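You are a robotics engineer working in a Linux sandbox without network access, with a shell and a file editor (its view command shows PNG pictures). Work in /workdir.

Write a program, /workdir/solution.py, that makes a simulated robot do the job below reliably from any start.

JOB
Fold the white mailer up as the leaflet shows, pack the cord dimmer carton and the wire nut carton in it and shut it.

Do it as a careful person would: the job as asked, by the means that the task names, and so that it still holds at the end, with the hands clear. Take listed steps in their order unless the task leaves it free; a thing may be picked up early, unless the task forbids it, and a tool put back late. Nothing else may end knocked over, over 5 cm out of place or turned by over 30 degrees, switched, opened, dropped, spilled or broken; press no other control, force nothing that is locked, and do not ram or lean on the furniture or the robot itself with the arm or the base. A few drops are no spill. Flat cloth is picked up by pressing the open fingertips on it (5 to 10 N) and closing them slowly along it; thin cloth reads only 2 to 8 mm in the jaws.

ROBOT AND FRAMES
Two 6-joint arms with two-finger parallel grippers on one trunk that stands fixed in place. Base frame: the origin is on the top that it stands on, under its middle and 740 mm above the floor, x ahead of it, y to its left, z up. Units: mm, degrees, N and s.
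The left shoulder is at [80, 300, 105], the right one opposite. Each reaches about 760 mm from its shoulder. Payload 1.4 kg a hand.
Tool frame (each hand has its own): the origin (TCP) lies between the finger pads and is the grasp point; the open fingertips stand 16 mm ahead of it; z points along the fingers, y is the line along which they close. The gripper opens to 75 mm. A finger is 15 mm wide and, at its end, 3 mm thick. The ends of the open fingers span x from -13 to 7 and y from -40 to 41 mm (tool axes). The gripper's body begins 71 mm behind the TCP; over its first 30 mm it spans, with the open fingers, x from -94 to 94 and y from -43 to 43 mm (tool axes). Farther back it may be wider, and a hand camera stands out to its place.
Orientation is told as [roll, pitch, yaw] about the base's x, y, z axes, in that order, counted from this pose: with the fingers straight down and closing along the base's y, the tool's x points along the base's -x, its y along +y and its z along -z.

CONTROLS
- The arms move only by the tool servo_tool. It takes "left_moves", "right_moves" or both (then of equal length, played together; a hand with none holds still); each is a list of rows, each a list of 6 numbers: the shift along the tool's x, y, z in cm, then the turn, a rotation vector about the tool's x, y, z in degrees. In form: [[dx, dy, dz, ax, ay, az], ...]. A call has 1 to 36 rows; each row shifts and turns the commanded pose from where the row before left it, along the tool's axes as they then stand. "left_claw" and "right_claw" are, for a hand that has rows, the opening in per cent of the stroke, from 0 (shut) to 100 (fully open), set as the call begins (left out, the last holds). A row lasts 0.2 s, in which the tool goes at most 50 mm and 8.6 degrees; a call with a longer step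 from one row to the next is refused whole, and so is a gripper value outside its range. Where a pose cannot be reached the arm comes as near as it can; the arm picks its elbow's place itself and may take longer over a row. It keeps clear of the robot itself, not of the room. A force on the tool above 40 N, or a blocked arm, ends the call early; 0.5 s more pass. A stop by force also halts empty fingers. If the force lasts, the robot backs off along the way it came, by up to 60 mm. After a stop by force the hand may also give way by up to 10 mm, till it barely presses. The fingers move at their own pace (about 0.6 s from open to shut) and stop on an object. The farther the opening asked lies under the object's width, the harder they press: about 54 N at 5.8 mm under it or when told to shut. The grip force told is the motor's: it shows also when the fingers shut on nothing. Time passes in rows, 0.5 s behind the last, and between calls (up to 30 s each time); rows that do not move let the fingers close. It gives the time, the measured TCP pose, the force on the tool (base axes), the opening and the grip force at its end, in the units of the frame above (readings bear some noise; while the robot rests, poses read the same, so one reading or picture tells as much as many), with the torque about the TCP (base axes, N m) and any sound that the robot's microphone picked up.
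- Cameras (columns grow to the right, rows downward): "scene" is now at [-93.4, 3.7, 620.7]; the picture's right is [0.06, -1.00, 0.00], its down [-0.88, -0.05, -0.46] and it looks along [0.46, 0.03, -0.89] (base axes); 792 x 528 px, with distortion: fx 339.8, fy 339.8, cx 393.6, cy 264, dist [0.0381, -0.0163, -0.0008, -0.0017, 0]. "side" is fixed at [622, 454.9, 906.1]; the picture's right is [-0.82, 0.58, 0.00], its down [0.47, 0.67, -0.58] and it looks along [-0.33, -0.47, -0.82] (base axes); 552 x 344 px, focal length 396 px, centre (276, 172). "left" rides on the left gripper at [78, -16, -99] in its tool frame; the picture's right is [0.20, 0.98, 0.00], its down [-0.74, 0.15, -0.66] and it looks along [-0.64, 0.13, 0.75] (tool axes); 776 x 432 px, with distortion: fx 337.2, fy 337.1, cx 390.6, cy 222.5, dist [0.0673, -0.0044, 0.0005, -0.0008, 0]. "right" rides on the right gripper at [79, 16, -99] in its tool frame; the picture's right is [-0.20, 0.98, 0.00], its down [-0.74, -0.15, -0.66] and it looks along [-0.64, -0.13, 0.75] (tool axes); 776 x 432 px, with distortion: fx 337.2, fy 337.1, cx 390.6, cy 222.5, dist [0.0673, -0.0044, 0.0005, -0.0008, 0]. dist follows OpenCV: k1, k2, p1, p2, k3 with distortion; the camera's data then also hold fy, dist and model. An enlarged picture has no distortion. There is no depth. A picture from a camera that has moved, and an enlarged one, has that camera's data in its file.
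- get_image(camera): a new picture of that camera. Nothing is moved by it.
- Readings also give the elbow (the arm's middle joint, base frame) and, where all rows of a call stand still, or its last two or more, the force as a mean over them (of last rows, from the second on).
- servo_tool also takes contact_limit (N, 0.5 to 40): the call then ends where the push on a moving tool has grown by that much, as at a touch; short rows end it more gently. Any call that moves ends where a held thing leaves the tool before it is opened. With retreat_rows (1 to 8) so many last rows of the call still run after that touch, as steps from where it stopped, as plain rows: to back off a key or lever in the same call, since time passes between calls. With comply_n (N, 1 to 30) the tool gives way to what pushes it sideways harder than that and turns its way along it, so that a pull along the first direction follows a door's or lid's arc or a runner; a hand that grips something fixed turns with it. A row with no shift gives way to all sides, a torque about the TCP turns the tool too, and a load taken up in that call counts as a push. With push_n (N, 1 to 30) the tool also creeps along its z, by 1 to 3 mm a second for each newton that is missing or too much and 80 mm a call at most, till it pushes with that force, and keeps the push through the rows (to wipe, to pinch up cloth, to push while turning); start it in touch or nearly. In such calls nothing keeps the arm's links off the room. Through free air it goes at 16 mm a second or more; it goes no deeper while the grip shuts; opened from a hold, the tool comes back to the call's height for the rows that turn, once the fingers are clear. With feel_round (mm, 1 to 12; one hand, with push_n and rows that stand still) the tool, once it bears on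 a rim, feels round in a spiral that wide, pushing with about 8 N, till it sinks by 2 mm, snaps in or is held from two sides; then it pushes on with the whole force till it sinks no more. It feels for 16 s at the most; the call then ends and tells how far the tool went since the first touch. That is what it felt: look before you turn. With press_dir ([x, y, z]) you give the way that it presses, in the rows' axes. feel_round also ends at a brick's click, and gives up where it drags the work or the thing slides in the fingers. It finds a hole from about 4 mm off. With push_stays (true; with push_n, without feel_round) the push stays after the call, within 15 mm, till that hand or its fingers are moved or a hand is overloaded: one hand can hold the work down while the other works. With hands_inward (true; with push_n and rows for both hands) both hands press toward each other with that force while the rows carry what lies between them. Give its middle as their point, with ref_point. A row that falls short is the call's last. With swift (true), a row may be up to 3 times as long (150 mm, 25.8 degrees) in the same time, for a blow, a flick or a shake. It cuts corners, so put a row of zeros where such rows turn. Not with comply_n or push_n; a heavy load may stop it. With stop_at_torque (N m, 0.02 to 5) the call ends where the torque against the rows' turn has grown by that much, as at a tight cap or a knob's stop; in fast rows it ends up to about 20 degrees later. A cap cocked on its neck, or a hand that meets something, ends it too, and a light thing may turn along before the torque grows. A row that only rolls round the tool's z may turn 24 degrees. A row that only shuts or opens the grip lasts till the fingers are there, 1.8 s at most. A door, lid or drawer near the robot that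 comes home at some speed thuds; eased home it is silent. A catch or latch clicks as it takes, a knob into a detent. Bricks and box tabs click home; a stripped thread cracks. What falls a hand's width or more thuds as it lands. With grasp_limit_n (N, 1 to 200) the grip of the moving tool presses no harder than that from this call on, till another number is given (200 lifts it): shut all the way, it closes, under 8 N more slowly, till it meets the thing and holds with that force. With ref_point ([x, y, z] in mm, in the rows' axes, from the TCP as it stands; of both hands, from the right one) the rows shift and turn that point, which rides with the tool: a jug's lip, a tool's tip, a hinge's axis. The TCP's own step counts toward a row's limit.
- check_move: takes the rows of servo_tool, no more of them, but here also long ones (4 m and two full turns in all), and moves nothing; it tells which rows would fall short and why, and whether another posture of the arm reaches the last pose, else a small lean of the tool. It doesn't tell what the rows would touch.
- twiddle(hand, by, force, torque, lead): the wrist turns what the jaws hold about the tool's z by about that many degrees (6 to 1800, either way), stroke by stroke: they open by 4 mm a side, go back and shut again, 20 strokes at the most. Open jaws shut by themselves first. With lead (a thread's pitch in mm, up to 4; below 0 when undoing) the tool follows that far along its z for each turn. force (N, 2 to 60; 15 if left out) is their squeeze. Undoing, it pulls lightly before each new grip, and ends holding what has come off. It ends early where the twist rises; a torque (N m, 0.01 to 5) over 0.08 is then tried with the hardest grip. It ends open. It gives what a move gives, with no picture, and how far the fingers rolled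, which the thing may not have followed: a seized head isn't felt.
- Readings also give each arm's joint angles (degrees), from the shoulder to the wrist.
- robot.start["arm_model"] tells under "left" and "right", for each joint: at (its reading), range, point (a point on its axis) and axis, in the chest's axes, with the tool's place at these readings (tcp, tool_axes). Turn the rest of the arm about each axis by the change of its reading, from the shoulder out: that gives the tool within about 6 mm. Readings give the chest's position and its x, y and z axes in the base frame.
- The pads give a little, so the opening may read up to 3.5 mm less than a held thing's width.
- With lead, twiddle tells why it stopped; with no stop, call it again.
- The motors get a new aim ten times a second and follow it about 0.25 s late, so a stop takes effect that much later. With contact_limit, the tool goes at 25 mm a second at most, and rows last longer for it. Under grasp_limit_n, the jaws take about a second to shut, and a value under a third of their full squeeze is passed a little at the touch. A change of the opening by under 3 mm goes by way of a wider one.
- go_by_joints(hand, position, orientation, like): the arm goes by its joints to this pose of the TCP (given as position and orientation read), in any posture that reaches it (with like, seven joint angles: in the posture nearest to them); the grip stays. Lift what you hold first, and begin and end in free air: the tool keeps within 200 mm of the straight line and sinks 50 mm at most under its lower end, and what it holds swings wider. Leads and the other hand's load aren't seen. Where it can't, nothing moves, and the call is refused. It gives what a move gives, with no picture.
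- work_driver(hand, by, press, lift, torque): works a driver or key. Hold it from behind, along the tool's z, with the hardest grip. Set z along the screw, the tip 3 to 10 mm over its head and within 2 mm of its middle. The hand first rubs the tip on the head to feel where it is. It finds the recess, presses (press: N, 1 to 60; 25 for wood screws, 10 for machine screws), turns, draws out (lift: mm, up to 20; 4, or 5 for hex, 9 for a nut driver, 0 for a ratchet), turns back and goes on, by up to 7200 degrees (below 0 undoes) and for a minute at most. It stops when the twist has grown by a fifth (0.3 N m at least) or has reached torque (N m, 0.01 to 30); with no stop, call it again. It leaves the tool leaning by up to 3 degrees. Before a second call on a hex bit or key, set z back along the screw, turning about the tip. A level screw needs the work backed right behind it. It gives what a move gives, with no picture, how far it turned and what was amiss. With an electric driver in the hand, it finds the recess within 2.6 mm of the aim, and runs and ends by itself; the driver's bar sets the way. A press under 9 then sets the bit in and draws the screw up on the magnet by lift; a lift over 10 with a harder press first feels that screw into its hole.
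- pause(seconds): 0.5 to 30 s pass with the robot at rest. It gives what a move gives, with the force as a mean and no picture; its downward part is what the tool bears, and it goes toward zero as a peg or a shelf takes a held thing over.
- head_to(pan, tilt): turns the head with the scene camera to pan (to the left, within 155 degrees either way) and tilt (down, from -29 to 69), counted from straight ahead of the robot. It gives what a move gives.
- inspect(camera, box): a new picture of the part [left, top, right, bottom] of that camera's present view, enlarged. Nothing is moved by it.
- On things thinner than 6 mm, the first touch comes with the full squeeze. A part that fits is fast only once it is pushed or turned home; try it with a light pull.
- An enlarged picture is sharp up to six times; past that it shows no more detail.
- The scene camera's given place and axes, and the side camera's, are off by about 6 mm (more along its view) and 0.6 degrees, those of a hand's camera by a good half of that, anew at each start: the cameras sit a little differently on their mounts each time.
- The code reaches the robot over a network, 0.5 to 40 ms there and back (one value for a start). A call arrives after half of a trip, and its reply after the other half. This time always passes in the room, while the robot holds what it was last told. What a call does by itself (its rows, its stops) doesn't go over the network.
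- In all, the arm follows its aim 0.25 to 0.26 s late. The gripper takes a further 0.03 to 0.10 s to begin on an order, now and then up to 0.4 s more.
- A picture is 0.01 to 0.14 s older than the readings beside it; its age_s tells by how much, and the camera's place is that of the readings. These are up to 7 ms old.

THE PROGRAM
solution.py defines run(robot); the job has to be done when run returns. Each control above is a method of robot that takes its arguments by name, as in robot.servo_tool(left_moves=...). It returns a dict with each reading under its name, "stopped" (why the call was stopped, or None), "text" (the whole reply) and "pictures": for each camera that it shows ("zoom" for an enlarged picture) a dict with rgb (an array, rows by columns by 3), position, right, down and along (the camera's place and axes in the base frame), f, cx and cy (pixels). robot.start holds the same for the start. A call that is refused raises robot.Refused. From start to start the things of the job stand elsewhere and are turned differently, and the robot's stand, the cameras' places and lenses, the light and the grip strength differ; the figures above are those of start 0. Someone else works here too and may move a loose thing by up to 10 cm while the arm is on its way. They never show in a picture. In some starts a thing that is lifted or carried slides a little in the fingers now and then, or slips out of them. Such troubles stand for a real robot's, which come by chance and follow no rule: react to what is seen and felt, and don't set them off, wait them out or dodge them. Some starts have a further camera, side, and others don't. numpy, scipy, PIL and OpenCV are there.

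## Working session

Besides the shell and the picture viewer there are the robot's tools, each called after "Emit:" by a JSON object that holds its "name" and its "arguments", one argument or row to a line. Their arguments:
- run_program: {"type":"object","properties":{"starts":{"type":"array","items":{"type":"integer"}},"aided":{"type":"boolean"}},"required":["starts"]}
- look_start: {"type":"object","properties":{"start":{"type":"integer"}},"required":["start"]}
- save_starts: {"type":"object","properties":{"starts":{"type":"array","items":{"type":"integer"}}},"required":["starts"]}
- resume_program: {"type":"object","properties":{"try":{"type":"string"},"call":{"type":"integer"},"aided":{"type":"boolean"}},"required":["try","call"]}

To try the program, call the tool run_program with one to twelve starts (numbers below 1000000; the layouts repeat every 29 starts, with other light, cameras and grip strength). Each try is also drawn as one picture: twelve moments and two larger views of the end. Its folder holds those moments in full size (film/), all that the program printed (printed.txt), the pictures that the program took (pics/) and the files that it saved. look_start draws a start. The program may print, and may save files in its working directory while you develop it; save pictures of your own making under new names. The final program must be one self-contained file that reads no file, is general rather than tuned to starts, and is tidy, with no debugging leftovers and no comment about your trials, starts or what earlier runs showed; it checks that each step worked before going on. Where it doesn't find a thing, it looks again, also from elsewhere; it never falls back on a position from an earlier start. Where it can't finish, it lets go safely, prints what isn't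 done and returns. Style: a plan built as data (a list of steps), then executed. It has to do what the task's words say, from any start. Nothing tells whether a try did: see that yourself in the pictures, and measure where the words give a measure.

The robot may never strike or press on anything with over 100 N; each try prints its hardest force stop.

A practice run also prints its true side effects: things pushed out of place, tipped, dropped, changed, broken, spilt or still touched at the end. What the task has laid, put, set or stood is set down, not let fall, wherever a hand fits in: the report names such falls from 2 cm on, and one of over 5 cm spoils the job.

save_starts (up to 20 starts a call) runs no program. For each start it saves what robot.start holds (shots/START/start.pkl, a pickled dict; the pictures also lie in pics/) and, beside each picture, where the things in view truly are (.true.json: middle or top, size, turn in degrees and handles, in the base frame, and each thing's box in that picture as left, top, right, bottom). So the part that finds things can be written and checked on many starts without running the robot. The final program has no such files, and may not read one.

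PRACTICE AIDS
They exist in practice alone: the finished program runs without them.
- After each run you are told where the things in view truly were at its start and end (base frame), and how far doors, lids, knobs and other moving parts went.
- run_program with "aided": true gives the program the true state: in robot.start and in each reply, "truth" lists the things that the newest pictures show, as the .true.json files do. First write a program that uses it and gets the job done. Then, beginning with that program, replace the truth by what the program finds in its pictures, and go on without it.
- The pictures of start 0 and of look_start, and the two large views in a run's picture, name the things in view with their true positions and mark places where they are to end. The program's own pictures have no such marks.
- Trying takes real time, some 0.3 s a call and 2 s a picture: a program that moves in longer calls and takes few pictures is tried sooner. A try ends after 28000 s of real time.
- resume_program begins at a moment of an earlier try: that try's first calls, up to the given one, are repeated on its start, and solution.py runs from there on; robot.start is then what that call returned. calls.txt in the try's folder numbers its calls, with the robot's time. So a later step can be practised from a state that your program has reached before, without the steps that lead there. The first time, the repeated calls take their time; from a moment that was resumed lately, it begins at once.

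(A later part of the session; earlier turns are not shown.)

```bash
cd /workdir; ./mk.sh src/*.py dev/h.py; cat src/a_geom.py src/b_rig.py src/e_cal.py
```

```text
import itertools
import re
from collections import Counter, namedtuple
from contextlib import contextmanager, suppress
from functools import cached_property

import cv2
import numpy as np
from scipy.optimize import least_squares
from scipy.spatial import ConvexHull
from scipy.spatial.distance import cdist
from scipy.spatial.transform import Rotation


class Trouble(Exception):
    """A step did not go as it should."""


class Stuck(Exception):
    """The job cannot go on."""


# ---------------------------------------------------------------- poses

X, Y, Z = np.eye(3)


def unit(v):
    v = np.asarray(v, float)
    return v / np.linalg.norm(v)


def pose(p=(0, 0, 0), R=np.eye(3)):
    T = np.eye(4)
    T[:3, :3], T[:3, 3] = R, p
    return T


def rot(axis, degrees):
    return cv2.Rodrigues(unit(axis) * np.radians(degrees))[0]


def turn(point, axis, degrees):
    """The turn about a line."""
    R = rot(axis, degrees)
    return pose(np.asarray(point, float) - R @ point, R)


def twist(x):
    return pose(x[:3], cv2.Rodrigues(np.radians(x[3:6]))[0])


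def untwist(T):
    return np.r_[T[:3, 3], np.degrees(cv2.Rodrigues(T[:3, :3])[0][:, 0])]


def flat(x, y, yaw):
    return pose((x, y, 0), rot(Z, yaw))


def yaw_of(T):
    return np.degrees(np.arctan2(T[1, 0], T[0, 0]))


def inv(T):
    return pose(-T[:3, :3].T @ T[:3, 3], T[:3, :3].T)


def apply(T, points):
    return np.asarray(points, float) @ T[:3, :3].T + T[:3, 3]


def gap(A, B):
    """Millimetres and degrees between two poses."""
    d = untwist(inv(A) @ B)
    return np.linalg.norm(d[:3]), np.linalg.norm(d[3:])


def line(A, B, mm=30, deg=7):
    """Poses from A (left out) to B, at most mm and deg apart."""
    d, a = gap(A, B)
    n = max(1, int(np.ceil(max(d / mm, a / deg))))
    step = untwist(inv(A) @ B)
    return [A @ twist(step * (i + 1) / n) for i in range(n)]


def raised(T, dz):
    return pose((0, 0, dz)) @ T


def block(x, y, z):
    return np.array(list(itertools.product(x, y, z)), float)


def distance(points, a, b):
    """How near the points come to the stretch from a to b."""
    points, way = points - a, np.subtract(b, a)
    return np.linalg.norm(points - np.outer(np.clip(points @ way / (way @ way + 1e-9), 0, 1), way), axis=1).min()


# ---------------------------------------------------------------- arm kinematics

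SIDE = {'left': 1, 'right': -1}
OTHER = {'left': 'right', 'right': 'left'}
LOW = np.array([-148, -88, 2, -88, 2, -118.])
HIGH = np.array([173, 118, 175, 88, 178, 118.])
STIFFNESS = np.array([300, 400, 300, 14, 14, 8.5]) * 1000
SAG = np.array([0, 1.3, 0, 7, 5, 0]) / 1000
MAST = (0, 0, 0), (-160, 0, 540)
PLATE = np.array([35, 100, 3])
UPPER, FORE, FORE_BEND, WRIST, HAND_Z, HAND_X = 264.0, 252.25, 13.76, 74.0, 166.3, 44.0


def joints_for(hand, T):
    """The joint angles for a tool pose; the elbow's is below its range if the pose is too far."""
    s, R = SIDE[hand], T[:3, :3]
    wrist = T[:3, 3] - HAND_Z * R[:, 2] - HAND_X * R[:, 0] - [60, 300 * s, 105]
    swing = np.arctan2(wrist[1], wrist[0])
    out = np.array([np.cos(swing), np.sin(swing), 0])
    across = np.array([-out[1], out[0], 0])
    pitch = (np.arctan2(R[:, 2] @ out, R[2, 2]) + np.pi / 4) % (2 * np.pi) - np.pi / 4
    r, z = wrist @ out - 20 - WRIST * np.sin(pitch), wrist[2] - WRIST * np.cos(pitch)
    c = (r * r + z * z - UPPER ** 2 - FORE ** 2) / (2 * UPPER * FORE)
    bend = np.arccos(np.clip(c, -1, 1))
    shoulder = np.arctan2(r, z) - np.arctan2(FORE * np.sin(bend), UPPER + FORE * np.cos(bend))
    elbow = bend + np.radians(FORE_BEND)
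    back = np.sin(pitch) * Z - np.cos(pitch) * out
    roll = np.arctan2(R[:, 1] @ back, -R[:, 0] @ back)
    tilt = np.pi / 2 + s * np.arcsin(np.clip(R[:, 2] @ across, -1, 1))
    q = np.degrees([-s * swing, shoulder, elbow, pitch - shoulder - elbow, tilt, -s * roll])
    if abs(c) > 1:
        q[2] = -100
    return q


def links(hand, q):
    """The frames from the arm's foot to its tool."""
    s = SIDE[hand]
    frames = [pose((60, 300 * s, 105), rot(Z, -s * q[0]))]
    for p, axis, angle in (((20, 0, 0), Y, q[1]), ((0, 0, UPPER), Y, q[2] - FORE_BEND),
                           ((0, 0, FORE), Y, q[3] + FORE_BEND), ((0, 0, WRIST), X, -s * (q[4] - 90)),
                           ((0, 0, 0), Z, -s * q[5]), ((HAND_X, 0, HAND_Z), Z, 0)):
        frames.append(frames[-1] @ pose(p, rot(axis, angle)))
    return frames


def sag(q):
    """How far the hand's weight bends each joint beyond its reading."""
    upper, fore, pitch, tilt = np.radians([q[1], q[1] + q[2] - FORE_BEND, q[1:4].sum(), q[4] - 90])
    wrist = (WRIST + 76 * np.cos(tilt)) * np.sin(pitch)
    reach = UPPER * np.sin(upper) + FORE * np.sin(fore) + wrist
    return SAG * [0, reach, 0, wrist, 76 * np.sin(tilt) * np.cos(pitch), 0]


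def read_pose(reply, hand):
    R = Rotation.from_euler('xyz', reply[hand + '_orientation'], degrees=True).as_matrix()
    return pose(reply[hand + '_position'], R @ np.diag([-1., 1., -1.]))


def hand_parts(width):
    """The fingers, the gripper's body, the wrist and the camera as convex sets of points in the tool's frame."""
    outline = (7, 16, 2), (-4, 16, 2), (7, -60, 26), (-44, -59, 26), (-96, -58, 26)
    fingers = [np.array([(x, s * (width / 2 + y), z) for x, z, thick in outline for y in (0, thick)]) for s in (1, -1)]
    camera = np.array([(x, y, z) for x, z in ((0, -105), (62, -106), (86, -84), (107, -108), (81, -130)) for y in (-30, 30)])
    return fingers + [block((-96, -44, 7), (-45, 45), (-90, -62)), block((-75, -13), (-31, 31), (-195, -90)), camera]


HAND = np.vstack(hand_parts(75))


class Arm:
    """One arm, with what its readings are off by: in the joints, at the foot and at the camera."""

    def __init__(self, hand):
        self.hand, self.foot = hand, np.array([60, 300 * SIDE[hand], 0])
        self.errors = np.zeros((3, 6))

    def joints(self, T):
        q = joints_for(self.hand, inv(twist(self.errors[1])) @ T) - self.errors[0]
        return q - sag(q - sag(q))

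    def at(self, q):
        return twist(self.errors[1]) @ links(self.hand, q + sag(q) + self.errors[0])[-1]

    def margin(self, T):
        q = self.joints(T)
        return min((q - LOW).min(), (HIGH - q).min())

    def within(self, T):
        """T, or if it lies just beyond the joints' ranges, the nearest pose that does not."""
        if self.margin(T) > 0.5:
            return T
        near = self.at(least_squares(lambda q: untwist(inv(T) @ self.at(q)) * [3, 3, 3, 1, 1, 1],
                                     np.clip(self.joints(T), LOW + 1, HIGH - 1), bounds=(LOW + 0.5, HIGH - 0.5)).x)
        if np.greater(gap(T, near), (3, 8)).any():
            raise Trouble('a pose is out of the %s arm\'s reach' % self.hand)
        return near

    def room(self, T):
        """The least of the joints' margin and the hand's distance from its own arm, its base plate and the mast."""
        q, points = self.joints(T), apply(T, HAND)
        frames = links(self.hand, q)
        shoulder, elbow = (F[:3, 3] for F in frames[1:3])
        motor = apply(frames[3], [(-75, 0, 74)])
        plate = np.linalg.norm(np.maximum(abs(points - self.foot) - PLATE, 0), axis=1).min()
        return min((q - LOW).min(), (HIGH - q).min(), distance(points, self.foot, self.foot + 125 * Z) - 66, plate - 10,
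                   distance(points, shoulder, elbow) - 45, distance(points, *MAST) - 50, distance(motor, *MAST) - 85)

    def between(self, A, B):
        """Poses from A (left out) to B, joint by joint."""
        a, b = self.joints(A), self.joints(B)
        for n in itertools.count(max(1, int(abs(b - a).max() / 12))):
            path = [self.at(a + (b - a) * k / n) for k in range(n + 1)]
            if all(np.less(gap(P, Q), (42, 8)).all() for P, Q in zip(path, path[1:])):
                return path[1:]

    def along(self, A, B, bulge=0):
        """Poses from A (left out) to B that keep the hand's height and its lean, on a curve round the arm's foot."""
        path, (a, b) = self.between(A, B), (apply(T, TIP)[2] for T in (A, B))
        shares = np.linspace(0, 1, len(path) + 1)[1:]
        return [pose(unit((T[:3, 3] - self.foot) * [1, 1, 0]) * bulge * np.sin(np.pi * share))
                @ raised(T, a + (b - a) * share - apply(T, TIP)[2]) for share, T in zip(shares, path)]

    def clearance(self, path):
        """How well the hand keeps clear of the table and the robot on this path; below zero it does not."""
        low = [apply(T, HAND)[:, 2].min() for T in path]
        return min(min(low) - min(low[0] - 6, low[-1] - 6, 30), min(map(self.room, path)) + 10)

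    def true(self, reading):
        return self.at(joints_for(self.hand, reading))

    def reading(self, T):
        return links(self.hand, self.joints(T))[-1]

    def loaded(self, T, force, at=(1, 0, 16)):
        """Where to aim so that the soft joints rest at T while the tool's point `at` exerts this force."""
        q, point = self.joints(T), apply(T, at)
        slope = np.array([apply(self.at(q + 0.01 * e), at) - point for e in np.eye(6)]) / np.radians(0.01)
        return self.at(q + np.degrees(slope @ force / STIFFNESS))


# ---------------------------------------------------------------- driving the arms

TIP = (1, 0, 16)


def rows_through(aims):
    return [(untwist(inv(A) @ B) * [.1, .1, .1, 1, 1, 1]).tolist() for A, B in zip(aims, aims[1:])]


class Rig:
    """The robot, commanded in true poses."""

    def __init__(self, robot):
        self.robot, self.reply = robot, robot.start
        self.arm = {h: Arm(h) for h in SIDE}
        self.aim = {h: read_pose(self.reply, h) for h in SIDE}
        self.clicks = 0

    def now(self, hand):
        return self.arm[hand].true(read_pose(self.reply, hand))

    def goal(self, hand):
        return self.arm[hand].true(self.aim[hand])

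    def width(self, hand):
        return self.reply[hand + '_width']

    def can_follow(self, hand, path):
        """Asks the robot whether the arm would get along this path without meeting itself."""
        aims = [self.arm[hand].reading(T) for T in path[::-1 - len(path) // 36][::-1]]
        return (min(map(self.arm[hand].margin, path)) > 0.5
                and 'fall short' not in self.robot.check_move(**{hand + '_moves': rows_through([self.aim[hand]] + aims)})['text'])

    def play(self, paths, widths=None, strict=False, **options):
        """Runs one list of poses for each hand. Unless it is strict, the move goes on
        where card leaves the fingers, and once after a stop by force."""
        rows, stops = {}, 0
        for hand, path in paths.items():
            aims = [self.aim[hand]] + [self.arm[hand].reading(self.arm[hand].within(T)) for T in path]
            rows[hand] = [T for A, B in zip(aims, aims[1:]) for T in line(A, B, 49, 8.55)]
        while any(rows.values()):
            count, call = min(36, max(len(r) for r in rows.values())), dict(options)
            for hand, aims in rows.items():
                rows[hand] = aims = aims + (aims[-1:] or [self.aim[hand]]) * (count - len(aims))
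                call[hand + '_moves'] = rows_through([self.aim[hand]] + aims[:count])
                if widths and hand in widths:
                    call[hand + '_claw'] = float(np.clip(widths[hand] / 0.75, 0, 100))
            self.reply = self.robot.servo_tool(**call)
            options.pop('grasp_limit_n', None)
            stop, short = self.reply['stopped'], 'out of reach' in self.reply['text']
            if stop:
                rows = {hand: rows.get(hand, [self.aim[hand]] * count) for hand in SIDE}
            for hand, aims in rows.items():
                self.aim[hand] = read_pose(self.reply, hand) if stop or short else aims[count - 1]
            self.clicks += 'click' in self.reply['text']
            if short:
                raise Trouble('an arm fell short of its pose')
            if not stop:
                rows = {hand: aims[count:] for hand, aims in rows.items()}
                continue
            stops += 1
            if strict or stops > (3 if 'left the tool' in stop else 1):
                raise Trouble(stop)
            row = re.search(r'row (\d+)', stop)
            k = min(int(row[1]), count) - 1 if row else count - 1
            rows = {hand: line(self.aim[hand], aims[k], 10) + aims[k + 1:] for hand, aims in rows.items()}

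    def go(self, hand, *poses, width=None, mm=30, deg=7, **options):
        """Moves one hand straight through the poses."""
        path = [self.goal(hand)]
        for T in poses:
            path += line(path[-1], T, mm, deg)
        self.play({hand: path[1:]}, None if width is None else {hand: width}, **options)

    def grip(self, hand, width, force=200, rows=3):
        self.play({hand: [self.goal(hand)] * rows}, {hand: width}, grasp_limit_n=force)

    def go_both(self, targets, widths=None, mm=30, deg=7):
        """Moves the hands straight to their poses, at the same time."""
        self.play({h: line(self.goal(h), T, mm, deg) for h, T in targets.items()}, widths)

    def travel(self, targets, widths=None):
        """Moves the hands through free air, joint by joint."""
        self.play({h: self.arm[h].between(self.goal(h), T) for h, T in targets.items()}, widths)

    def anchor(self, hand, goal=None):
        """Tells the arm its aim (or a new goal) outright, so that no error of the steps before stays in it."""
        T = self.aim[hand] if goal is None else self.arm[hand].reading(goal)
        angles = Rotation.from_matrix(T[:3, :3] @ np.diag([-1., 1., -1.])).as_euler('xyz', degrees=True)
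        self.reply = self.robot.go_by_joints(hand=hand, position=T[:3, 3].tolist(), orientation=angles.tolist(),
                                             like=np.ravel(self.reply[hand + '_joint angles']).tolist())
        self.aim[hand] = T

    def steer(self, paths, axes=(1, 1, 1), rows=4, rounds=3, most=30):
        """Follows the paths against a load: along `axes`, what the tips trail by is added to the aim."""
        lead = {h: np.zeros(3) for h in paths}
        count = max(len(p) for p in paths.values())
        for first in range(0, count + rounds * rows, rows):
            parts = {h: p[first:first + rows] or p[-1:] for h, p in paths.items()}
            self.play({h: [pose(lead[h]) @ T for T in part] for h, part in parts.items()})
            trail = {h: (apply(part[-1], TIP) - apply(self.now(h), TIP)) * axes for h, part in parts.items()}
            worst = max(np.linalg.norm(t) for t in trail.values())
            if first + rows >= count and worst < 1.2:
                break
            for hand in paths:
                lead[hand] += trail[hand]
                lead[hand] *= min(1, most / (np.linalg.norm(lead[hand]) + 1e-9))
        return worst

    def wait(self, seconds):
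        self.reply = self.robot.pause(seconds=seconds)


def tool(point, side, lean=(0, 0), at=TIP):
    """The tool pose that has its point `at` on `point`, its x toward `side`, and leans toward x and y."""
    z = -unit([np.tan(np.radians(lean[0])), np.tan(np.radians(lean[1])), 1])
    x = unit(np.asarray(side, float) - z * (z @ side))
    R = np.column_stack([x, np.cross(z, x), z])
    return pose(np.asarray(point, float) - R @ at, R)


def toward(azimuth):
    return np.array([np.cos(np.radians(azimuth)), np.sin(np.radians(azimuth)), 0])


def leaning(azimuth, tilt, spin):
    """The axes of a tool that stands with its x toward `spin` and is then leant toward `azimuth`."""
    return rot(toward(azimuth + 90), tilt) @ np.column_stack([toward(spin), toward(spin - 90), -Z])


def placed(point, R, at=TIP):
    return pose(np.asarray(point, float) - R @ at, R)


def pointing(point, back, side):
    """The tool with its tip on `point`, its wrist toward `back` and its x toward `side`."""
    z = -unit(back)
    x = unit(np.asarray(side, float) - z * (z @ side))
    return placed(point, np.column_stack([x, np.cross(z, x), z]))


def poking(point, normal, R):
    """The shut tool with its tip against a face at `point`."""
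    tip = np.array([(x, y, 16) for x in (-4, 7) for y in (-2, 2)]) @ R.T
    middle = tip.mean(0)
    return pose(point - middle + normal * ((middle - tip) @ normal).max(), R)


def backed(T, mm):
    return T @ pose((0, 0, -mm))


def sided(hand, T):
    """A pose of the left hand, or its mirror image for the right one."""
    mirror = np.diag([1., SIDE[hand], 1, 1])
    return mirror @ T @ mirror


def level(T):
    return flat(T[0, 3], T[1, 3], yaw_of(T))


def parked(hand, swung=0):
    """A pose in which the arm leaves the work in view; it can be swung outward about its foot."""
    return sided(hand, turn((60, 300, 0), Z, swung) @ placed((270, 300, 150), leaning(180, 30, 120)))


# ---------------------------------------------------------------- calibration on the flat blank

ERROR_SPREAD = np.repeat([2, 2, 5, .8, 3, .3] * 2 + [9, .6], 3)


class Calibration:
    """Finds what the arms' readings and the cameras' poses are off by, from pictures of the flat blank."""

    def __init__(self, arms):
        self.arms, self.scene = arms, np.zeros(6)
        self.sightings, self.blanks = [], []

    def camera(self, name, told, reading):
        """The true pose of a camera, from the pose told for it and the reading of its hand."""
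        if name in SIDE:
            return self.arms[name].true(reading) @ inv(reading) @ told @ twist(self.arms[name].errors[2])
        return pose(told[:3, 3]) @ twist(self.scene) @ pose(R=told[:3, :3])

    def add(self, view):
        """Keeps the camera's pose against the newest blank; tells whether the picture shows that well."""
        guess = flat(*self.blanks[-1])
        for blank in (guess, search(view, view.card(), card_faces({}), guess, range(-6, 7, 2), 40, 4)[1]):
            first = inv(blank) @ view.pose
            x, cov, on_edge = trace(view, lambda x: (first @ twist(x), np.eye(4), {}), [20] * 3 + [5] * 3,
                                    (28, 16, 8, 4, 2), white=True)
            if on_edge.sum() > 50 and on_edge.mean() > 0.75:
                noise = np.diag([.3] * 3 + [.07] * 3) ** 2 * (1 if view.sight[0] in SIDE else 0.1)
                weights = np.linalg.inv(np.linalg.cholesky(cov + noise))
                self.sightings.append((view.sight, len(self.blanks) - 1, first @ twist(x), weights))
                return True
        return False

    def solve(self):
        """Fits all errors at once; tells how many pictures from each camera agree with them."""
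        def misfit(x):
            self.arms['left'].errors, self.arms['right'].errors = x[:36].reshape(2, 3, 6)
            self.scene, self.blanks = x[36:42], list(x[42:].reshape(-1, 3))
            return np.ravel([weights @ untwist(inv(flat(*self.blanks[k]) @ seen) @ self.camera(*sight))
                             for sight, k, seen, weights in self.sightings])

        x = np.r_[np.zeros(42), np.ravel(self.blanks)]
        prior, first = 1 / np.r_[ERROR_SPREAD, np.full(len(x) - 42, 50)] ** 2, x.copy()
        for tolerance in (100, 30, 10, 5, 3, 3):
            off = misfit(x)
            slope = np.array([misfit(x + 1e-4 * e) - off for e in np.eye(len(x))]).T / 1e-4
            trust = np.repeat(1 / (1 + (off.reshape(-1, 6) ** 2).mean(1) / tolerance ** 2) ** 2, 6)
            x = x - np.linalg.solve(slope.T * trust @ slope + np.diag(prior), slope.T * trust @ off + prior * (x - first))
        agree = abs(misfit(x).reshape(-1, 6)).max(1) < 7
        return Counter(sight[0] for (sight, *_), good in zip(self.sightings, agree) if good)


def viewpoints(arm, blank, count, seed):
    """A round of poses, as unlike each other as can be, from which the hand's camera sees the blank."""
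    def safe(T, height=42, room=8):
        points = apply(T, HAND)
        return (points[:, 2].min() > height and points[:, 0].min() > 20 and points[:, 1].max() < 560 - 100 * (height > 40)
                and arm.room(T) > room and min(distance(points, a, b) for a, b in zip(other, other[1:])) > 125)

    random, options = np.random.default_rng(seed), []
    home, idle = parked(arm.hand, 45), OTHER[arm.hand]
    other = [F[:3, 3] for F in links(idle, joints_for(idle, parked(idle, 45)))]
    for _ in range(2500):
        azimuth, spin, tilt, x, y, height = random.uniform((0, 0, 0, -130, -90, 45), (360, 360, 58, 90, 90, 110))
        R = leaning(azimuth, tilt, spin)
        eye, along = R @ (78, 0, -115) + height * Z, R @ (-.64, 0, .75)
        T = placed(apply(blank, (x, y, height)) - (eye - along * eye[2] / along[2]), R)
        if along[2] < -0.5 and safe(T):
            options.append(T)
    joints = np.array([arm.joints(T) for T in [home] + options]) * [1, 1, 1, 1, 1, .4]
    tour, novelty = [home, home], np.linalg.norm(joints[1:] - joints[0], axis=1)
    while len(tour) < count + 2 and novelty.max(initial=0) > 0:
        k = novelty.argmax()
        T, novelty[k] = options[k], 0
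        legs = [arm.between(A, T) + arm.between(T, B) for A, B in zip(tour, tour[1:])]
        detours = [len(leg) - len(arm.between(A, B)) for leg, A, B in zip(legs, tour, tour[1:])]
        fits = (i for i in np.argsort(detours)[:2] if all(safe(P, 30, 0) for P in legs[i]))
        for i in itertools.islice(fits, 1):
            tour.insert(i + 1, T)
            novelty = np.minimum(novelty, np.linalg.norm(joints[1:] - joints[k + 1], axis=1))
    return tour[1:-1]
```

Emit:
{"name": "run_program", "arguments": {
  "starts": [108,118,174,180,183,185,186,187,189,190,191,192],
  "aided": true
}}

```text
start 108: the program ran to its end; ended at 849 s after 534 calls; force stops 1, the hardest at 46 N; side effects: none; picture: runs/082_start108/film.png
truly, at the start (base frame, mm): white mailer middle [253.0, 135.0, 2.0], turned 60.0 degrees; cord dimmer carton middle [122.0, 525.0, 9.0], turned -145.0 degrees; white mailer inside top [250.0, 137.0, 3.0], turned 60.0 degrees; wire nut carton middle [161.0, -159.0, 9.0], turned 114.0 degrees; white mailer right inner wall middle [347.0, 299.0, 2.0], turned to -0.0 degrees (shut 90.0, open 0.0); white mailer right wall top middle [330.0, 269.0, 2.0], turned to -0.0 degrees (shut 90.0, open 0.0); white mailer right outer wall middle [313.0, 239.0, 2.0], turned to -0.0 degrees (shut 90.0, open 0.0); white mailer right front ear middle [378.0, 188.0, 2.0], turned to -0.0 degrees (shut 90.0, open 0.0); white mailer right back ear middle [236.0, 269.0, 2.0], turned to 0.0 degrees (shut 90.0, open 0.0); white mailer front wall middle [325.0, 94.0, 2.0], turned to 0.0 degrees (shut 90.0, open 0.0); white mailer right lid wing middle [161.0, 303.0, 2.0], turned to 0.0 degrees (shut 90.0, open 0.0); white mailer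 back wall middle [181.0, 176.0, 2.0], turned to -0.0 degrees (shut 90.0, open 0.0); white mailer lid middle [111.0, 217.0, 2.0], turned to -0.0 degrees (shut 90.0, open 0.0); white mailer left front ear middle [271.0, 1.0, 2.0], turned to -0.0 degrees (shut 90.0, open 0.0); white mailer left outer wall middle [194.0, 31.0, 2.0], turned to -0.0 degrees (shut 90.0, open 0.0); white mailer left back ear middle [129.0, 82.0, 2.0], turned to 0.0 degrees (shut 90.0, open 0.0)
truly, at the end (base frame, mm): white mailer middle [292.0, 7.0, 2.0], turned -90.0 degrees; cord dimmer carton middle [289.0, 6.0, 12.0], turned 90.0 degrees; white mailer inside top [296.0, 7.0, 3.0], turned -90.0 degrees; wire nut carton middle [289.0, 6.0, 30.0], turned 89.0 degrees; white mailer left wall top middle [292.0, 92.0, 64.0], turned to 92.5 degrees (shut 90.0, open 0.0); white mailer right wall top middle [291.0, -78.0, 64.0], turned to 94.2 degrees (shut 90.0, open 0.0); white mailer left outer wall middle [292.0, 95.0, 33.0], turned to 89.6 degrees (shut 90.0, open 0.0); white mailer left front ear middle [262.0, 92.0, 33.0], turned to 89.4 degrees (shut 90.0, open 0.0); white mailer left inner wall middle [292.0, 88.0, 34.0], turned to 86.8 degrees (shut 90.0, open 0.0); white mailer right outer wall middle [291.0, -82.0, 33.0], turned to 89.6 degrees (shut 90.0, open 0.0); white mailer left lid wing middle [294.0, 83.0, 39.0], turned to 91.0 degrees (shut 90.0, open 0.0); white mailer right front ear middle [261.0, -78.0, 33.0], turned to 89.4 degrees (shut 90.0, open 0.0); white mailer left back ear middle [321.0, 92.0, 31.0], turned to 89.5 degrees (shut 90.0, open 0.0); white mailer right inner wall middle [291.0, -75.0, 33.0], turned to 85.1 degrees (shut 90.0, open 0.0); white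 mailer right lid wing middle [293.0, -70.0, 39.0], turned to 90.6 degrees (shut 90.0, open 0.0); white mailer right back ear middle [319.0, -79.0, 31.0], turned to 89.5 degrees (shut 90.0, open 0.0)
truly, parts that move: white mailer right inner wall turns from 90 (shut) to 0 (open) degrees: -0 at the start, -0.2 to 110.4 on the way, 85.1 at the end; white mailer right wall top turns from 90 (shut) to 0 (open) degrees: -0 at the start, -0.9 to 99.5 on the way, 94.2 at the end; white mailer right outer wall turns from 90 (shut) to 0 (open) degrees: -0 at the start, -4.1 to 90.4 on the way, 89.6 at the end; white mailer right front ear turns from 90 (shut) to 0 (open) degrees: -0 at the start, -42.7 to 148.5 on the way, 89.4 at the end; white mailer right back ear turns from 90 (shut) to 0 (open) degrees: 0 at the start, 0 to 152.1 on the way, 89.5 at the end; white mailer front wall turns from 90 (shut) to 0 (open) degrees: 0 at the start, -24.3 to 152.2 on the way, 87.4 at the end; white mailer right lid wing turns from 90 (shut) to 0 (open) degrees: 0 at the start, -1.4 to 172 on the way, 90.6 at the end; white mailer back wall turns from 90 (shut) to 0 (open) degrees: -0 at the start, -0 to 138.2 on the way, 91.2 at the end
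make room by the wire nut carton: stopped in row 20 (right hand): the force on the tool passed its limit at 46 N (the readings are from after the stop); the commanded pose is now the measured one; trying again
roll the left side wall in: the tab did not click into its slot; trying again
The mailer is folded, packed and shut.

start 118: the program ran to its end; ended at 743 s after 407 calls; force stops 0; side effects: none; picture: runs/082_start118/film.png
truly, at the start (base frame, mm): white mailer middle [205.0, 102.0, 2.0], turned 120.0 degrees; cord dimmer carton middle [257.0, 592.0, 9.0], turned -60.0 degrees; white mailer inside top [201.0, 100.0, 3.0], turned 120.0 degrees; wire nut carton middle [238.0, -100.0, 9.0], turned -57.0 degrees; white mailer right front ear middle [222.0, 235.0, 2.0], turned to -0.0 degrees (shut 90.0, open 0.0); white mailer front wall middle [276.0, 143.0, 2.0], turned to 0.0 degrees (shut 90.0, open 0.0); white mailer left front ear middle [329.0, 49.0, 2.0], turned to -0.0 degrees (shut 90.0, open 0.0); white mailer left inner wall middle [298.0, -62.0, 2.0], turned to -0.0 degrees (shut 90.0, open 0.0); white mailer right outer wall middle [145.0, 206.0, 2.0], turned to -0.0 degrees (shut 90.0, open 0.0); white mailer right wall top middle [128.0, 236.0, 2.0], turned to -0.0 degrees (shut 90.0, open 0.0); white mailer right inner wall middle [111.0, 265.0, 2.0], turned to -0.0 degrees (shut 90.0, open 0.0); white mailer left wall top middle [281.0, -33.0, 2.0], turned to -0.0 degrees (shut 90.0, open 0.0); white mailer left outer wall middle [264.0, -3.0, 2.0], turned to -0.0 degrees (shut 90.0, open 0.0); white mailer left back ear middle [187.0, -32.0, 2.0], turned to 0.0 degrees (shut 90.0, open 0.0); white mailer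 right back ear middle [80.0, 154.0, 2.0], turned to 0.0 degrees (shut 90.0, open 0.0); white mailer back wall middle [132.0, 60.0, 2.0], turned to -0.0 degrees (shut 90.0, open 0.0)
truly, at the end (base frame, mm): white mailer middle [289.0, 1.0, 2.0], turned -90.0 degrees; cord dimmer carton middle [285.0, 0.0, 12.0], turned 90.0 degrees; white mailer inside top [293.0, 1.0, 3.0], turned -90.0 degrees; wire nut carton middle [285.0, 1.0, 30.0], turned 91.0 degrees; white mailer left wall top middle [289.0, 86.0, 65.0], turned to 90.9 degrees (shut 90.0, open 0.0); white mailer right wall top middle [290.0, -84.0, 64.0], turned to 94.9 degrees (shut 90.0, open 0.0); white mailer left outer wall middle [289.0, 89.0, 33.0], turned to 89.6 degrees (shut 90.0, open 0.0); white mailer left front ear middle [258.0, 86.0, 33.0], turned to 89.4 degrees (shut 90.0, open 0.0); white mailer right outer wall middle [290.0, -88.0, 33.0], turned to 89.6 degrees (shut 90.0, open 0.0); white mailer left inner wall middle [289.0, 82.0, 34.0], turned to 88.5 degrees (shut 90.0, open 0.0); white mailer right front ear middle [259.0, -84.0, 33.0], turned to 89.4 degrees (shut 90.0, open 0.0); white mailer left lid wing middle [290.0, 78.0, 39.0], turned to 90.3 degrees (shut 90.0, open 0.0); white mailer left back ear middle [317.0, 86.0, 31.0], turned to 89.5 degrees (shut 90.0, open 0.0); white mailer right inner wall middle [290.0, -81.0, 33.0], turned to 84.4 degrees (shut 90.0, open 0.0); white mailer right lid wing middle [291.0, -76.0, 39.0], turned to 91.2 degrees (shut 90.0, open 0.0); white mailer right back ear middle [318.0, -84.0, 31.0], turned to 89.5 degrees (shut 90.0, open 0.0)
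truly, parts that move: white mailer right front ear turns from 90 (shut) to 0 (open) degrees: -0 at the start, -42.6 to 149.4 on the way, 89.4 at the end; white mailer front wall turns from 90 (shut) to 0 (open) degrees: 0 at the start, -26 to 152.2 on the way, 86.5 at the end; white mailer left front ear turns from 90 (shut) to 0 (open) degrees: -0 at the start, -42.6 to 149.1 on the way, 89.4 at the end; white mailer left inner wall turns from 90 (shut) to 0 (open) degrees: -0 at the start, -0 to 112.5 on the way, 88.5 at the end; white mailer right outer wall turns from 90 (shut) to 0 (open) degrees: -0 at the start, -4.4 to 90.4 on the way, 89.6 at the end; white mailer right wall top turns from 90 (shut) to 0 (open) degrees: -0 at the start, -0.7 to 98.1 on the way, 94.9 at the end; white mailer right inner wall turns from 90 (shut) to 0 (open) degrees: -0 at the start, -0 to 110.8 on the way, 84.4 at the end; white mailer left wall top turns from 90 (shut) to 0 (open) degrees: -0 at the start, -0.8 to 98.6 on the way, 90.9 at the end
The mailer is folded, packed and shut.

start 174: the program ran to its end; ended at 730 s after 408 calls; force stops 0; side effects: none; picture: runs/082_start174/film.png
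truly, at the start (base frame, mm): white mailer middle [172.0, 8.0, 2.0], turned 101.0 degrees; cord dimmer carton middle [195.0, 359.0, 9.0], turned -64.0 degrees; white mailer inside top [168.0, 7.0, 3.0], turned 101.0 degrees; wire nut carton middle [300.0, -334.0, 9.0], turned -130.0 degrees; white mailer left inner wall middle [209.0, -177.0, 2.0], turned to -0.0 degrees (shut 90.0, open 0.0); white mailer right front ear middle [232.0, 129.0, 2.0], turned to -0.0 degrees (shut 90.0, open 0.0); white mailer left wall top middle [202.0, -144.0, 2.0], turned to -0.0 degrees (shut 90.0, open 0.0); white mailer left front ear middle [273.0, -82.0, 2.0], turned to -0.0 degrees (shut 90.0, open 0.0); white mailer left outer wall middle [195.0, -110.0, 2.0], turned to -0.0 degrees (shut 90.0, open 0.0); white mailer right inner wall middle [136.0, 193.0, 2.0], turned to -0.0 degrees (shut 90.0, open 0.0); white mailer right wall top middle [142.0, 160.0, 2.0], turned to -0.0 degrees (shut 90.0, open 0.0); white mailer right outer wall middle [149.0, 126.0, 2.0], turned to -0.0 degrees (shut 90.0, open 0.0); white mailer front wall middle [253.0, 24.0, 2.0], turned to 0.0 degrees (shut 90.0, open 0.0); white mailer left back ear middle [113.0, -113.0, 2.0], turned to 0.0 degrees (shut 90.0, open 0.0); white mailer right back ear middle [71.0, 98.0, 2.0], turned to 0.0 degrees (shut 90.0, open 0.0); white mailer left lid wing middle [30.0, -122.0, 2.0], turned to 0.0 degrees (shut 90.0, open 0.0)
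truly, at the end (base frame, mm): white mailer middle [291.0, -10.0, 2.0], turned -91.0 degrees; cord dimmer carton middle [287.0, -12.0, 12.0], turned -91.0 degrees; white mailer inside top [295.0, -10.0, 3.0], turned -91.0 degrees; wire nut carton middle [288.0, -12.0, 30.0], turned -90.0 degrees; white mailer right wall top middle [290.0, -95.0, 64.0], turned to 94.0 degrees (shut 90.0, open 0.0); white mailer right outer wall middle [290.0, -99.0, 33.0], turned to 89.6 degrees (shut 90.0, open 0.0); white mailer right front ear middle [259.0, -95.0, 33.0], turned to 89.4 degrees (shut 90.0, open 0.0); white mailer left wall top middle [291.0, 75.0, 64.0], turned to 91.7 degrees (shut 90.0, open 0.0); white mailer right inner wall middle [290.0, -91.0, 33.0], turned to 85.3 degrees (shut 90.0, open 0.0); white mailer right lid wing middle [291.0, -87.0, 39.0], turned to 90.3 degrees (shut 90.0, open 0.0); white mailer right back ear middle [318.0, -95.0, 31.0], turned to 89.5 degrees (shut 90.0, open 0.0); white mailer left outer wall middle [291.0, 79.0, 33.0], turned to 89.6 degrees (shut 90.0, open 0.0); white mailer left front ear middle [261.0, 75.0, 33.0], turned to 89.4 degrees (shut 90.0, open 0.0); white mailer left inner wall middle [291.0, 71.0, 34.0], turned to 87.6 degrees (shut 90.0, open 0.0); white mailer left lid wing middle [293.0, 67.0, 39.0], turned to 91.1 degrees (shut 90.0, open 0.0); white mailer left back ear middle [320.0, 75.0, 31.0], turned to 89.5 degrees (shut 90.0, open 0.0)
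truly, parts that move: white mailer left inner wall turns from 90 (shut) to 0 (open) degrees: -0 at the start, -0 to 109.5 on the way, 87.6 at the end; white mailer right front ear turns from 90 (shut) to 0 (open) degrees: -0 at the start, -48.2 to 148.8 on the way, 89.4 at the end; white mailer left wall top turns from 90 (shut) to 0 (open) degrees: -0 at the start, -0.7 to 99.1 on the way, 91.7 at the end; white mailer left front ear turns from 90 (shut) to 0 (open) degrees: -0 at the start, -48.2 to 148.8 on the way, 89.4 at the end; white mailer left outer wall turns from 90 (shut) to 0 (open) degrees: -0 at the start, -3.5 to 90.4 on the way, 89.6 at the end; white mailer right inner wall turns from 90 (shut) to 0 (open) degrees: -0 at the start, -0 to 111.7 on the way, 85.3 at the end; white mailer right wall top turns from 90 (shut) to 0 (open) degrees: -0 at the start, -0.6 to 99 on the way, 94 at the end; white mailer right outer wall turns from 90 (shut) to 0 (open) degrees: -0 at the start, -4 to 90.4 on the way, 89.6 at the end
The mailer is folded, packed and shut.

start 180: the program ran to its end; ended at 753 s after 408 calls; force stops 0; side effects: none; picture: runs/082_start180/film.png
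truly, at the start (base frame, mm): white mailer middle [203.0, 211.0, 2.0], turned 65.0 degrees; cord dimmer carton middle [197.0, 614.0, 9.0], turned -37.0 degrees; white mailer inside top [199.0, 213.0, 3.0], turned 65.0 degrees; wire nut carton middle [231.0, -83.0, 9.0], turned -51.0 degrees; white mailer right front ear middle [323.0, 273.0, 2.0], turned to -0.0 degrees (shut 90.0, open 0.0); white mailer right wall top middle [269.0, 351.0, 2.0], turned to -0.0 degrees (shut 90.0, open 0.0); white mailer right inner wall middle [284.0, 382.0, 2.0], turned to -0.0 degrees (shut 90.0, open 0.0); white mailer right outer wall middle [254.0, 320.0, 2.0], turned to -0.0 degrees (shut 90.0, open 0.0); white mailer front wall middle [278.0, 176.0, 2.0], turned to 0.0 degrees (shut 90.0, open 0.0); white mailer right back ear middle [175.0, 343.0, 2.0], turned to 0.0 degrees (shut 90.0, open 0.0); white mailer back wall middle [128.0, 247.0, 2.0], turned to -0.0 degrees (shut 90.0, open 0.0); white mailer left front ear middle [231.0, 79.0, 2.0], turned to -0.0 degrees (shut 90.0, open 0.0); white mailer right lid wing middle [97.0, 372.0, 2.0], turned to 0.0 degrees (shut 90.0, open 0.0); white mailer left outer wall middle [152.0, 103.0, 2.0], turned to -0.0 degrees (shut 90.0, open 0.0); white mailer lid middle [54.0, 282.0, 2.0], turned to -0.0 degrees (shut 90.0, open 0.0); white mailer left wall top middle [137.0, 71.0, 2.0], turned to -0.0 degrees (shut 90.0, open 0.0)
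truly, at the end (base frame, mm): white mailer middle [271.0, 1.0, 2.0], turned -92.0 degrees; cord dimmer carton middle [268.0, 1.0, 12.0], turned 90.0 degrees; white mailer inside top [275.0, 1.0, 3.0], turned -92.0 degrees; wire nut carton middle [267.0, 1.0, 30.0], turned -92.0 degrees; white mailer left wall top middle [273.0, 86.0, 65.0], turned to 90.6 degrees (shut 90.0, open 0.0); white mailer right wall top middle [269.0, -84.0, 64.0], turned to 94.8 degrees (shut 90.0, open 0.0); white mailer left outer wall middle [274.0, 89.0, 33.0], turned to 89.6 degrees (shut 90.0, open 0.0); white mailer right outer wall middle [269.0, -88.0, 33.0], turned to 89.6 degrees (shut 90.0, open 0.0); white mailer left front ear middle [243.0, 87.0, 33.0], turned to 89.4 degrees (shut 90.0, open 0.0); white mailer left inner wall middle [273.0, 82.0, 34.0], turned to 88.8 degrees (shut 90.0, open 0.0); white mailer left back ear middle [302.0, 85.0, 31.0], turned to 89.5 degrees (shut 90.0, open 0.0); white mailer right back ear middle [297.0, -85.0, 31.0], turned to 89.5 degrees (shut 90.0, open 0.0); white mailer left lid wing middle [275.0, 77.0, 39.0], turned to 90.7 degrees (shut 90.0, open 0.0); white mailer right front ear middle [239.0, -84.0, 33.0], turned to 89.4 degrees (shut 90.0, open 0.0); white mailer right inner wall middle [269.0, -81.0, 33.0], turned to 84.5 degrees (shut 90.0, open 0.0); white mailer right lid wing middle [271.0, -76.0, 39.0], turned to 90.2 degrees (shut 90.0, open 0.0)
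truly, parts that move: white mailer right front ear turns from 90 (shut) to 0 (open) degrees: -0 at the start, -48.8 to 148.5 on the way, 89.4 at the end; white mailer right wall top turns from 90 (shut) to 0 (open) degrees: -0 at the start, -0.6 to 99.3 on the way, 94.8 at the end; white mailer right inner wall turns from 90 (shut) to 0 (open) degrees: -0 at the start, -0 to 109.3 on the way, 84.5 at the end; white mailer right outer wall turns from 90 (shut) to 0 (open) degrees: -0 at the start, -3.5 to 90.4 on the way, 89.6 at the end; white mailer front wall turns from 90 (shut) to 0 (open) degrees: 0 at the start, -23.2 to 153.8 on the way, 87.6 at the end; white mailer right back ear turns from 90 (shut) to 0 (open) degrees: 0 at the start, 0 to 151.4 on the way, 89.5 at the end; white mailer back wall turns from 90 (shut) to 0 (open) degrees: -0 at the start, -0.4 to 137.8 on the way, 91.2 at the end; white mailer left front ear turns from 90 (shut) to 0 (open) degrees: -0 at the start, -48.8 to 148.9 on the way, 89.4 at the end
The mailer is folded, packed and shut.

start 183: the program ran to its end; ended at 740 s after 402 calls; force stops 0; side effects: pm box on the floor; pm nuts on the floor; pm dimmer on the floor; picture: runs/082_start183/film.png
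truly, at the start (base frame, mm): white mailer middle [219.0, 157.0, 2.0], turned 76.0 degrees; cord dimmer carton middle [123.0, 517.0, 9.0], turned 40.0 degrees; white mailer inside top [215.0, 158.0, 3.0], turned 76.0 degrees; wire nut carton middle [137.0, -177.0, 9.0], turned 100.0 degrees; white mailer right front ear middle [324.0, 241.0, 2.0], turned to -0.0 degrees (shut 90.0, open 0.0); white mailer right inner wall middle [266.0, 340.0, 2.0], turned to -0.0 degrees (shut 90.0, open 0.0); white mailer right wall top middle [257.0, 307.0, 2.0], turned to -0.0 degrees (shut 90.0, open 0.0); white mailer right outer wall middle [249.0, 273.0, 2.0], turned to -0.0 degrees (shut 90.0, open 0.0); white mailer front wall middle [299.0, 136.0, 2.0], turned to 0.0 degrees (shut 90.0, open 0.0); white mailer right back ear middle [166.0, 281.0, 2.0], turned to 0.0 degrees (shut 90.0, open 0.0); white mailer back wall middle [138.0, 177.0, 2.0], turned to -0.0 degrees (shut 90.0, open 0.0); white mailer left front ear middle [271.0, 32.0, 2.0], turned to -0.0 degrees (shut 90.0, open 0.0); white mailer right lid wing middle [84.0, 294.0, 2.0], turned to 0.0 degrees (shut 90.0, open 0.0); white mailer left outer wall middle [189.0, 40.0, 2.0], turned to -0.0 degrees (shut 90.0, open 0.0); white mailer lid middle [59.0, 197.0, 2.0], turned to -0.0 degrees (shut 90.0, open 0.0); white mailer left inner wall middle [172.0, -26.0, 2.0], turned to -0.0 degrees (shut 90.0, open 0.0)
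truly, at the end (base frame, mm): white mailer middle [830.0, 94.0, -687.0], turned -105.0 degrees; cord dimmer carton middle [410.0, 1.0, -713.0], turned -71.0 degrees; white mailer inside top [831.0, 94.0, -691.0], turned -105.0 degrees; wire nut carton middle [420.0, -4.0, -731.0], turned 102.0 degrees; yellow t-shirt middle [-50.0, 728.0, 35.0], its own corners (two of the hem, then the upper outer ends) [[-23.0, 686.0, 1.0], [-60.0, 726.0, 1.0], [-23.0, 841.0, 1.0], [-14.0, 758.0, 1.0]], the middle of its top edge [-29.0, 760.0, 58.0], 16% lying open
truly, parts that move: white mailer right front ear turns from 90 (shut) to 0 (open) degrees: -0 at the start, -41.3 to 148.8 on the way, 89.4 at the end; white mailer right inner wall turns from 90 (shut) to 0 (open) degrees: -0 at the start, -0.1 to 109.8 on the way, 84.5 at the end; white mailer right wall top turns from 90 (shut) to 0 (open) degrees: -0 at the start, -0.7 to 99.2 on the way, 94.8 at the end; white mailer right outer wall turns from 90 (shut) to 0 (open) degrees: -0 at the start, -4.2 to 90.4 on the way, 89.6 at the end; white mailer front wall turns from 90 (shut) to 0 (open) degrees: 0 at the start, -24.1 to 151.8 on the way, 87.8 at the end; white mailer right back ear turns from 90 (shut) to 0 (open) degrees: 0 at the start, 0 to 152.7 on the way, 89.5 at the end; white mailer back wall turns from 90 (shut) to 0 (open) degrees: -0 at the start, -0 to 138.2 on the way, 91.2 at the end; white mailer left front ear turns from 90 (shut) to 0 (open) degrees: -0 at the start, -41.3 to 148.7 on the way, 89.4 at the end
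shut the lid: the mailer was moved; trying again
shut the lid: the mailer was moved; trying again
Stopped: the mailer is not seen.
Not done: shut the lid.

start 185: the program ran to its end; ended at 743 s after 404 calls; force stops 1, the hardest at 40 N; side effects: none; picture: runs/082_start185/film.png
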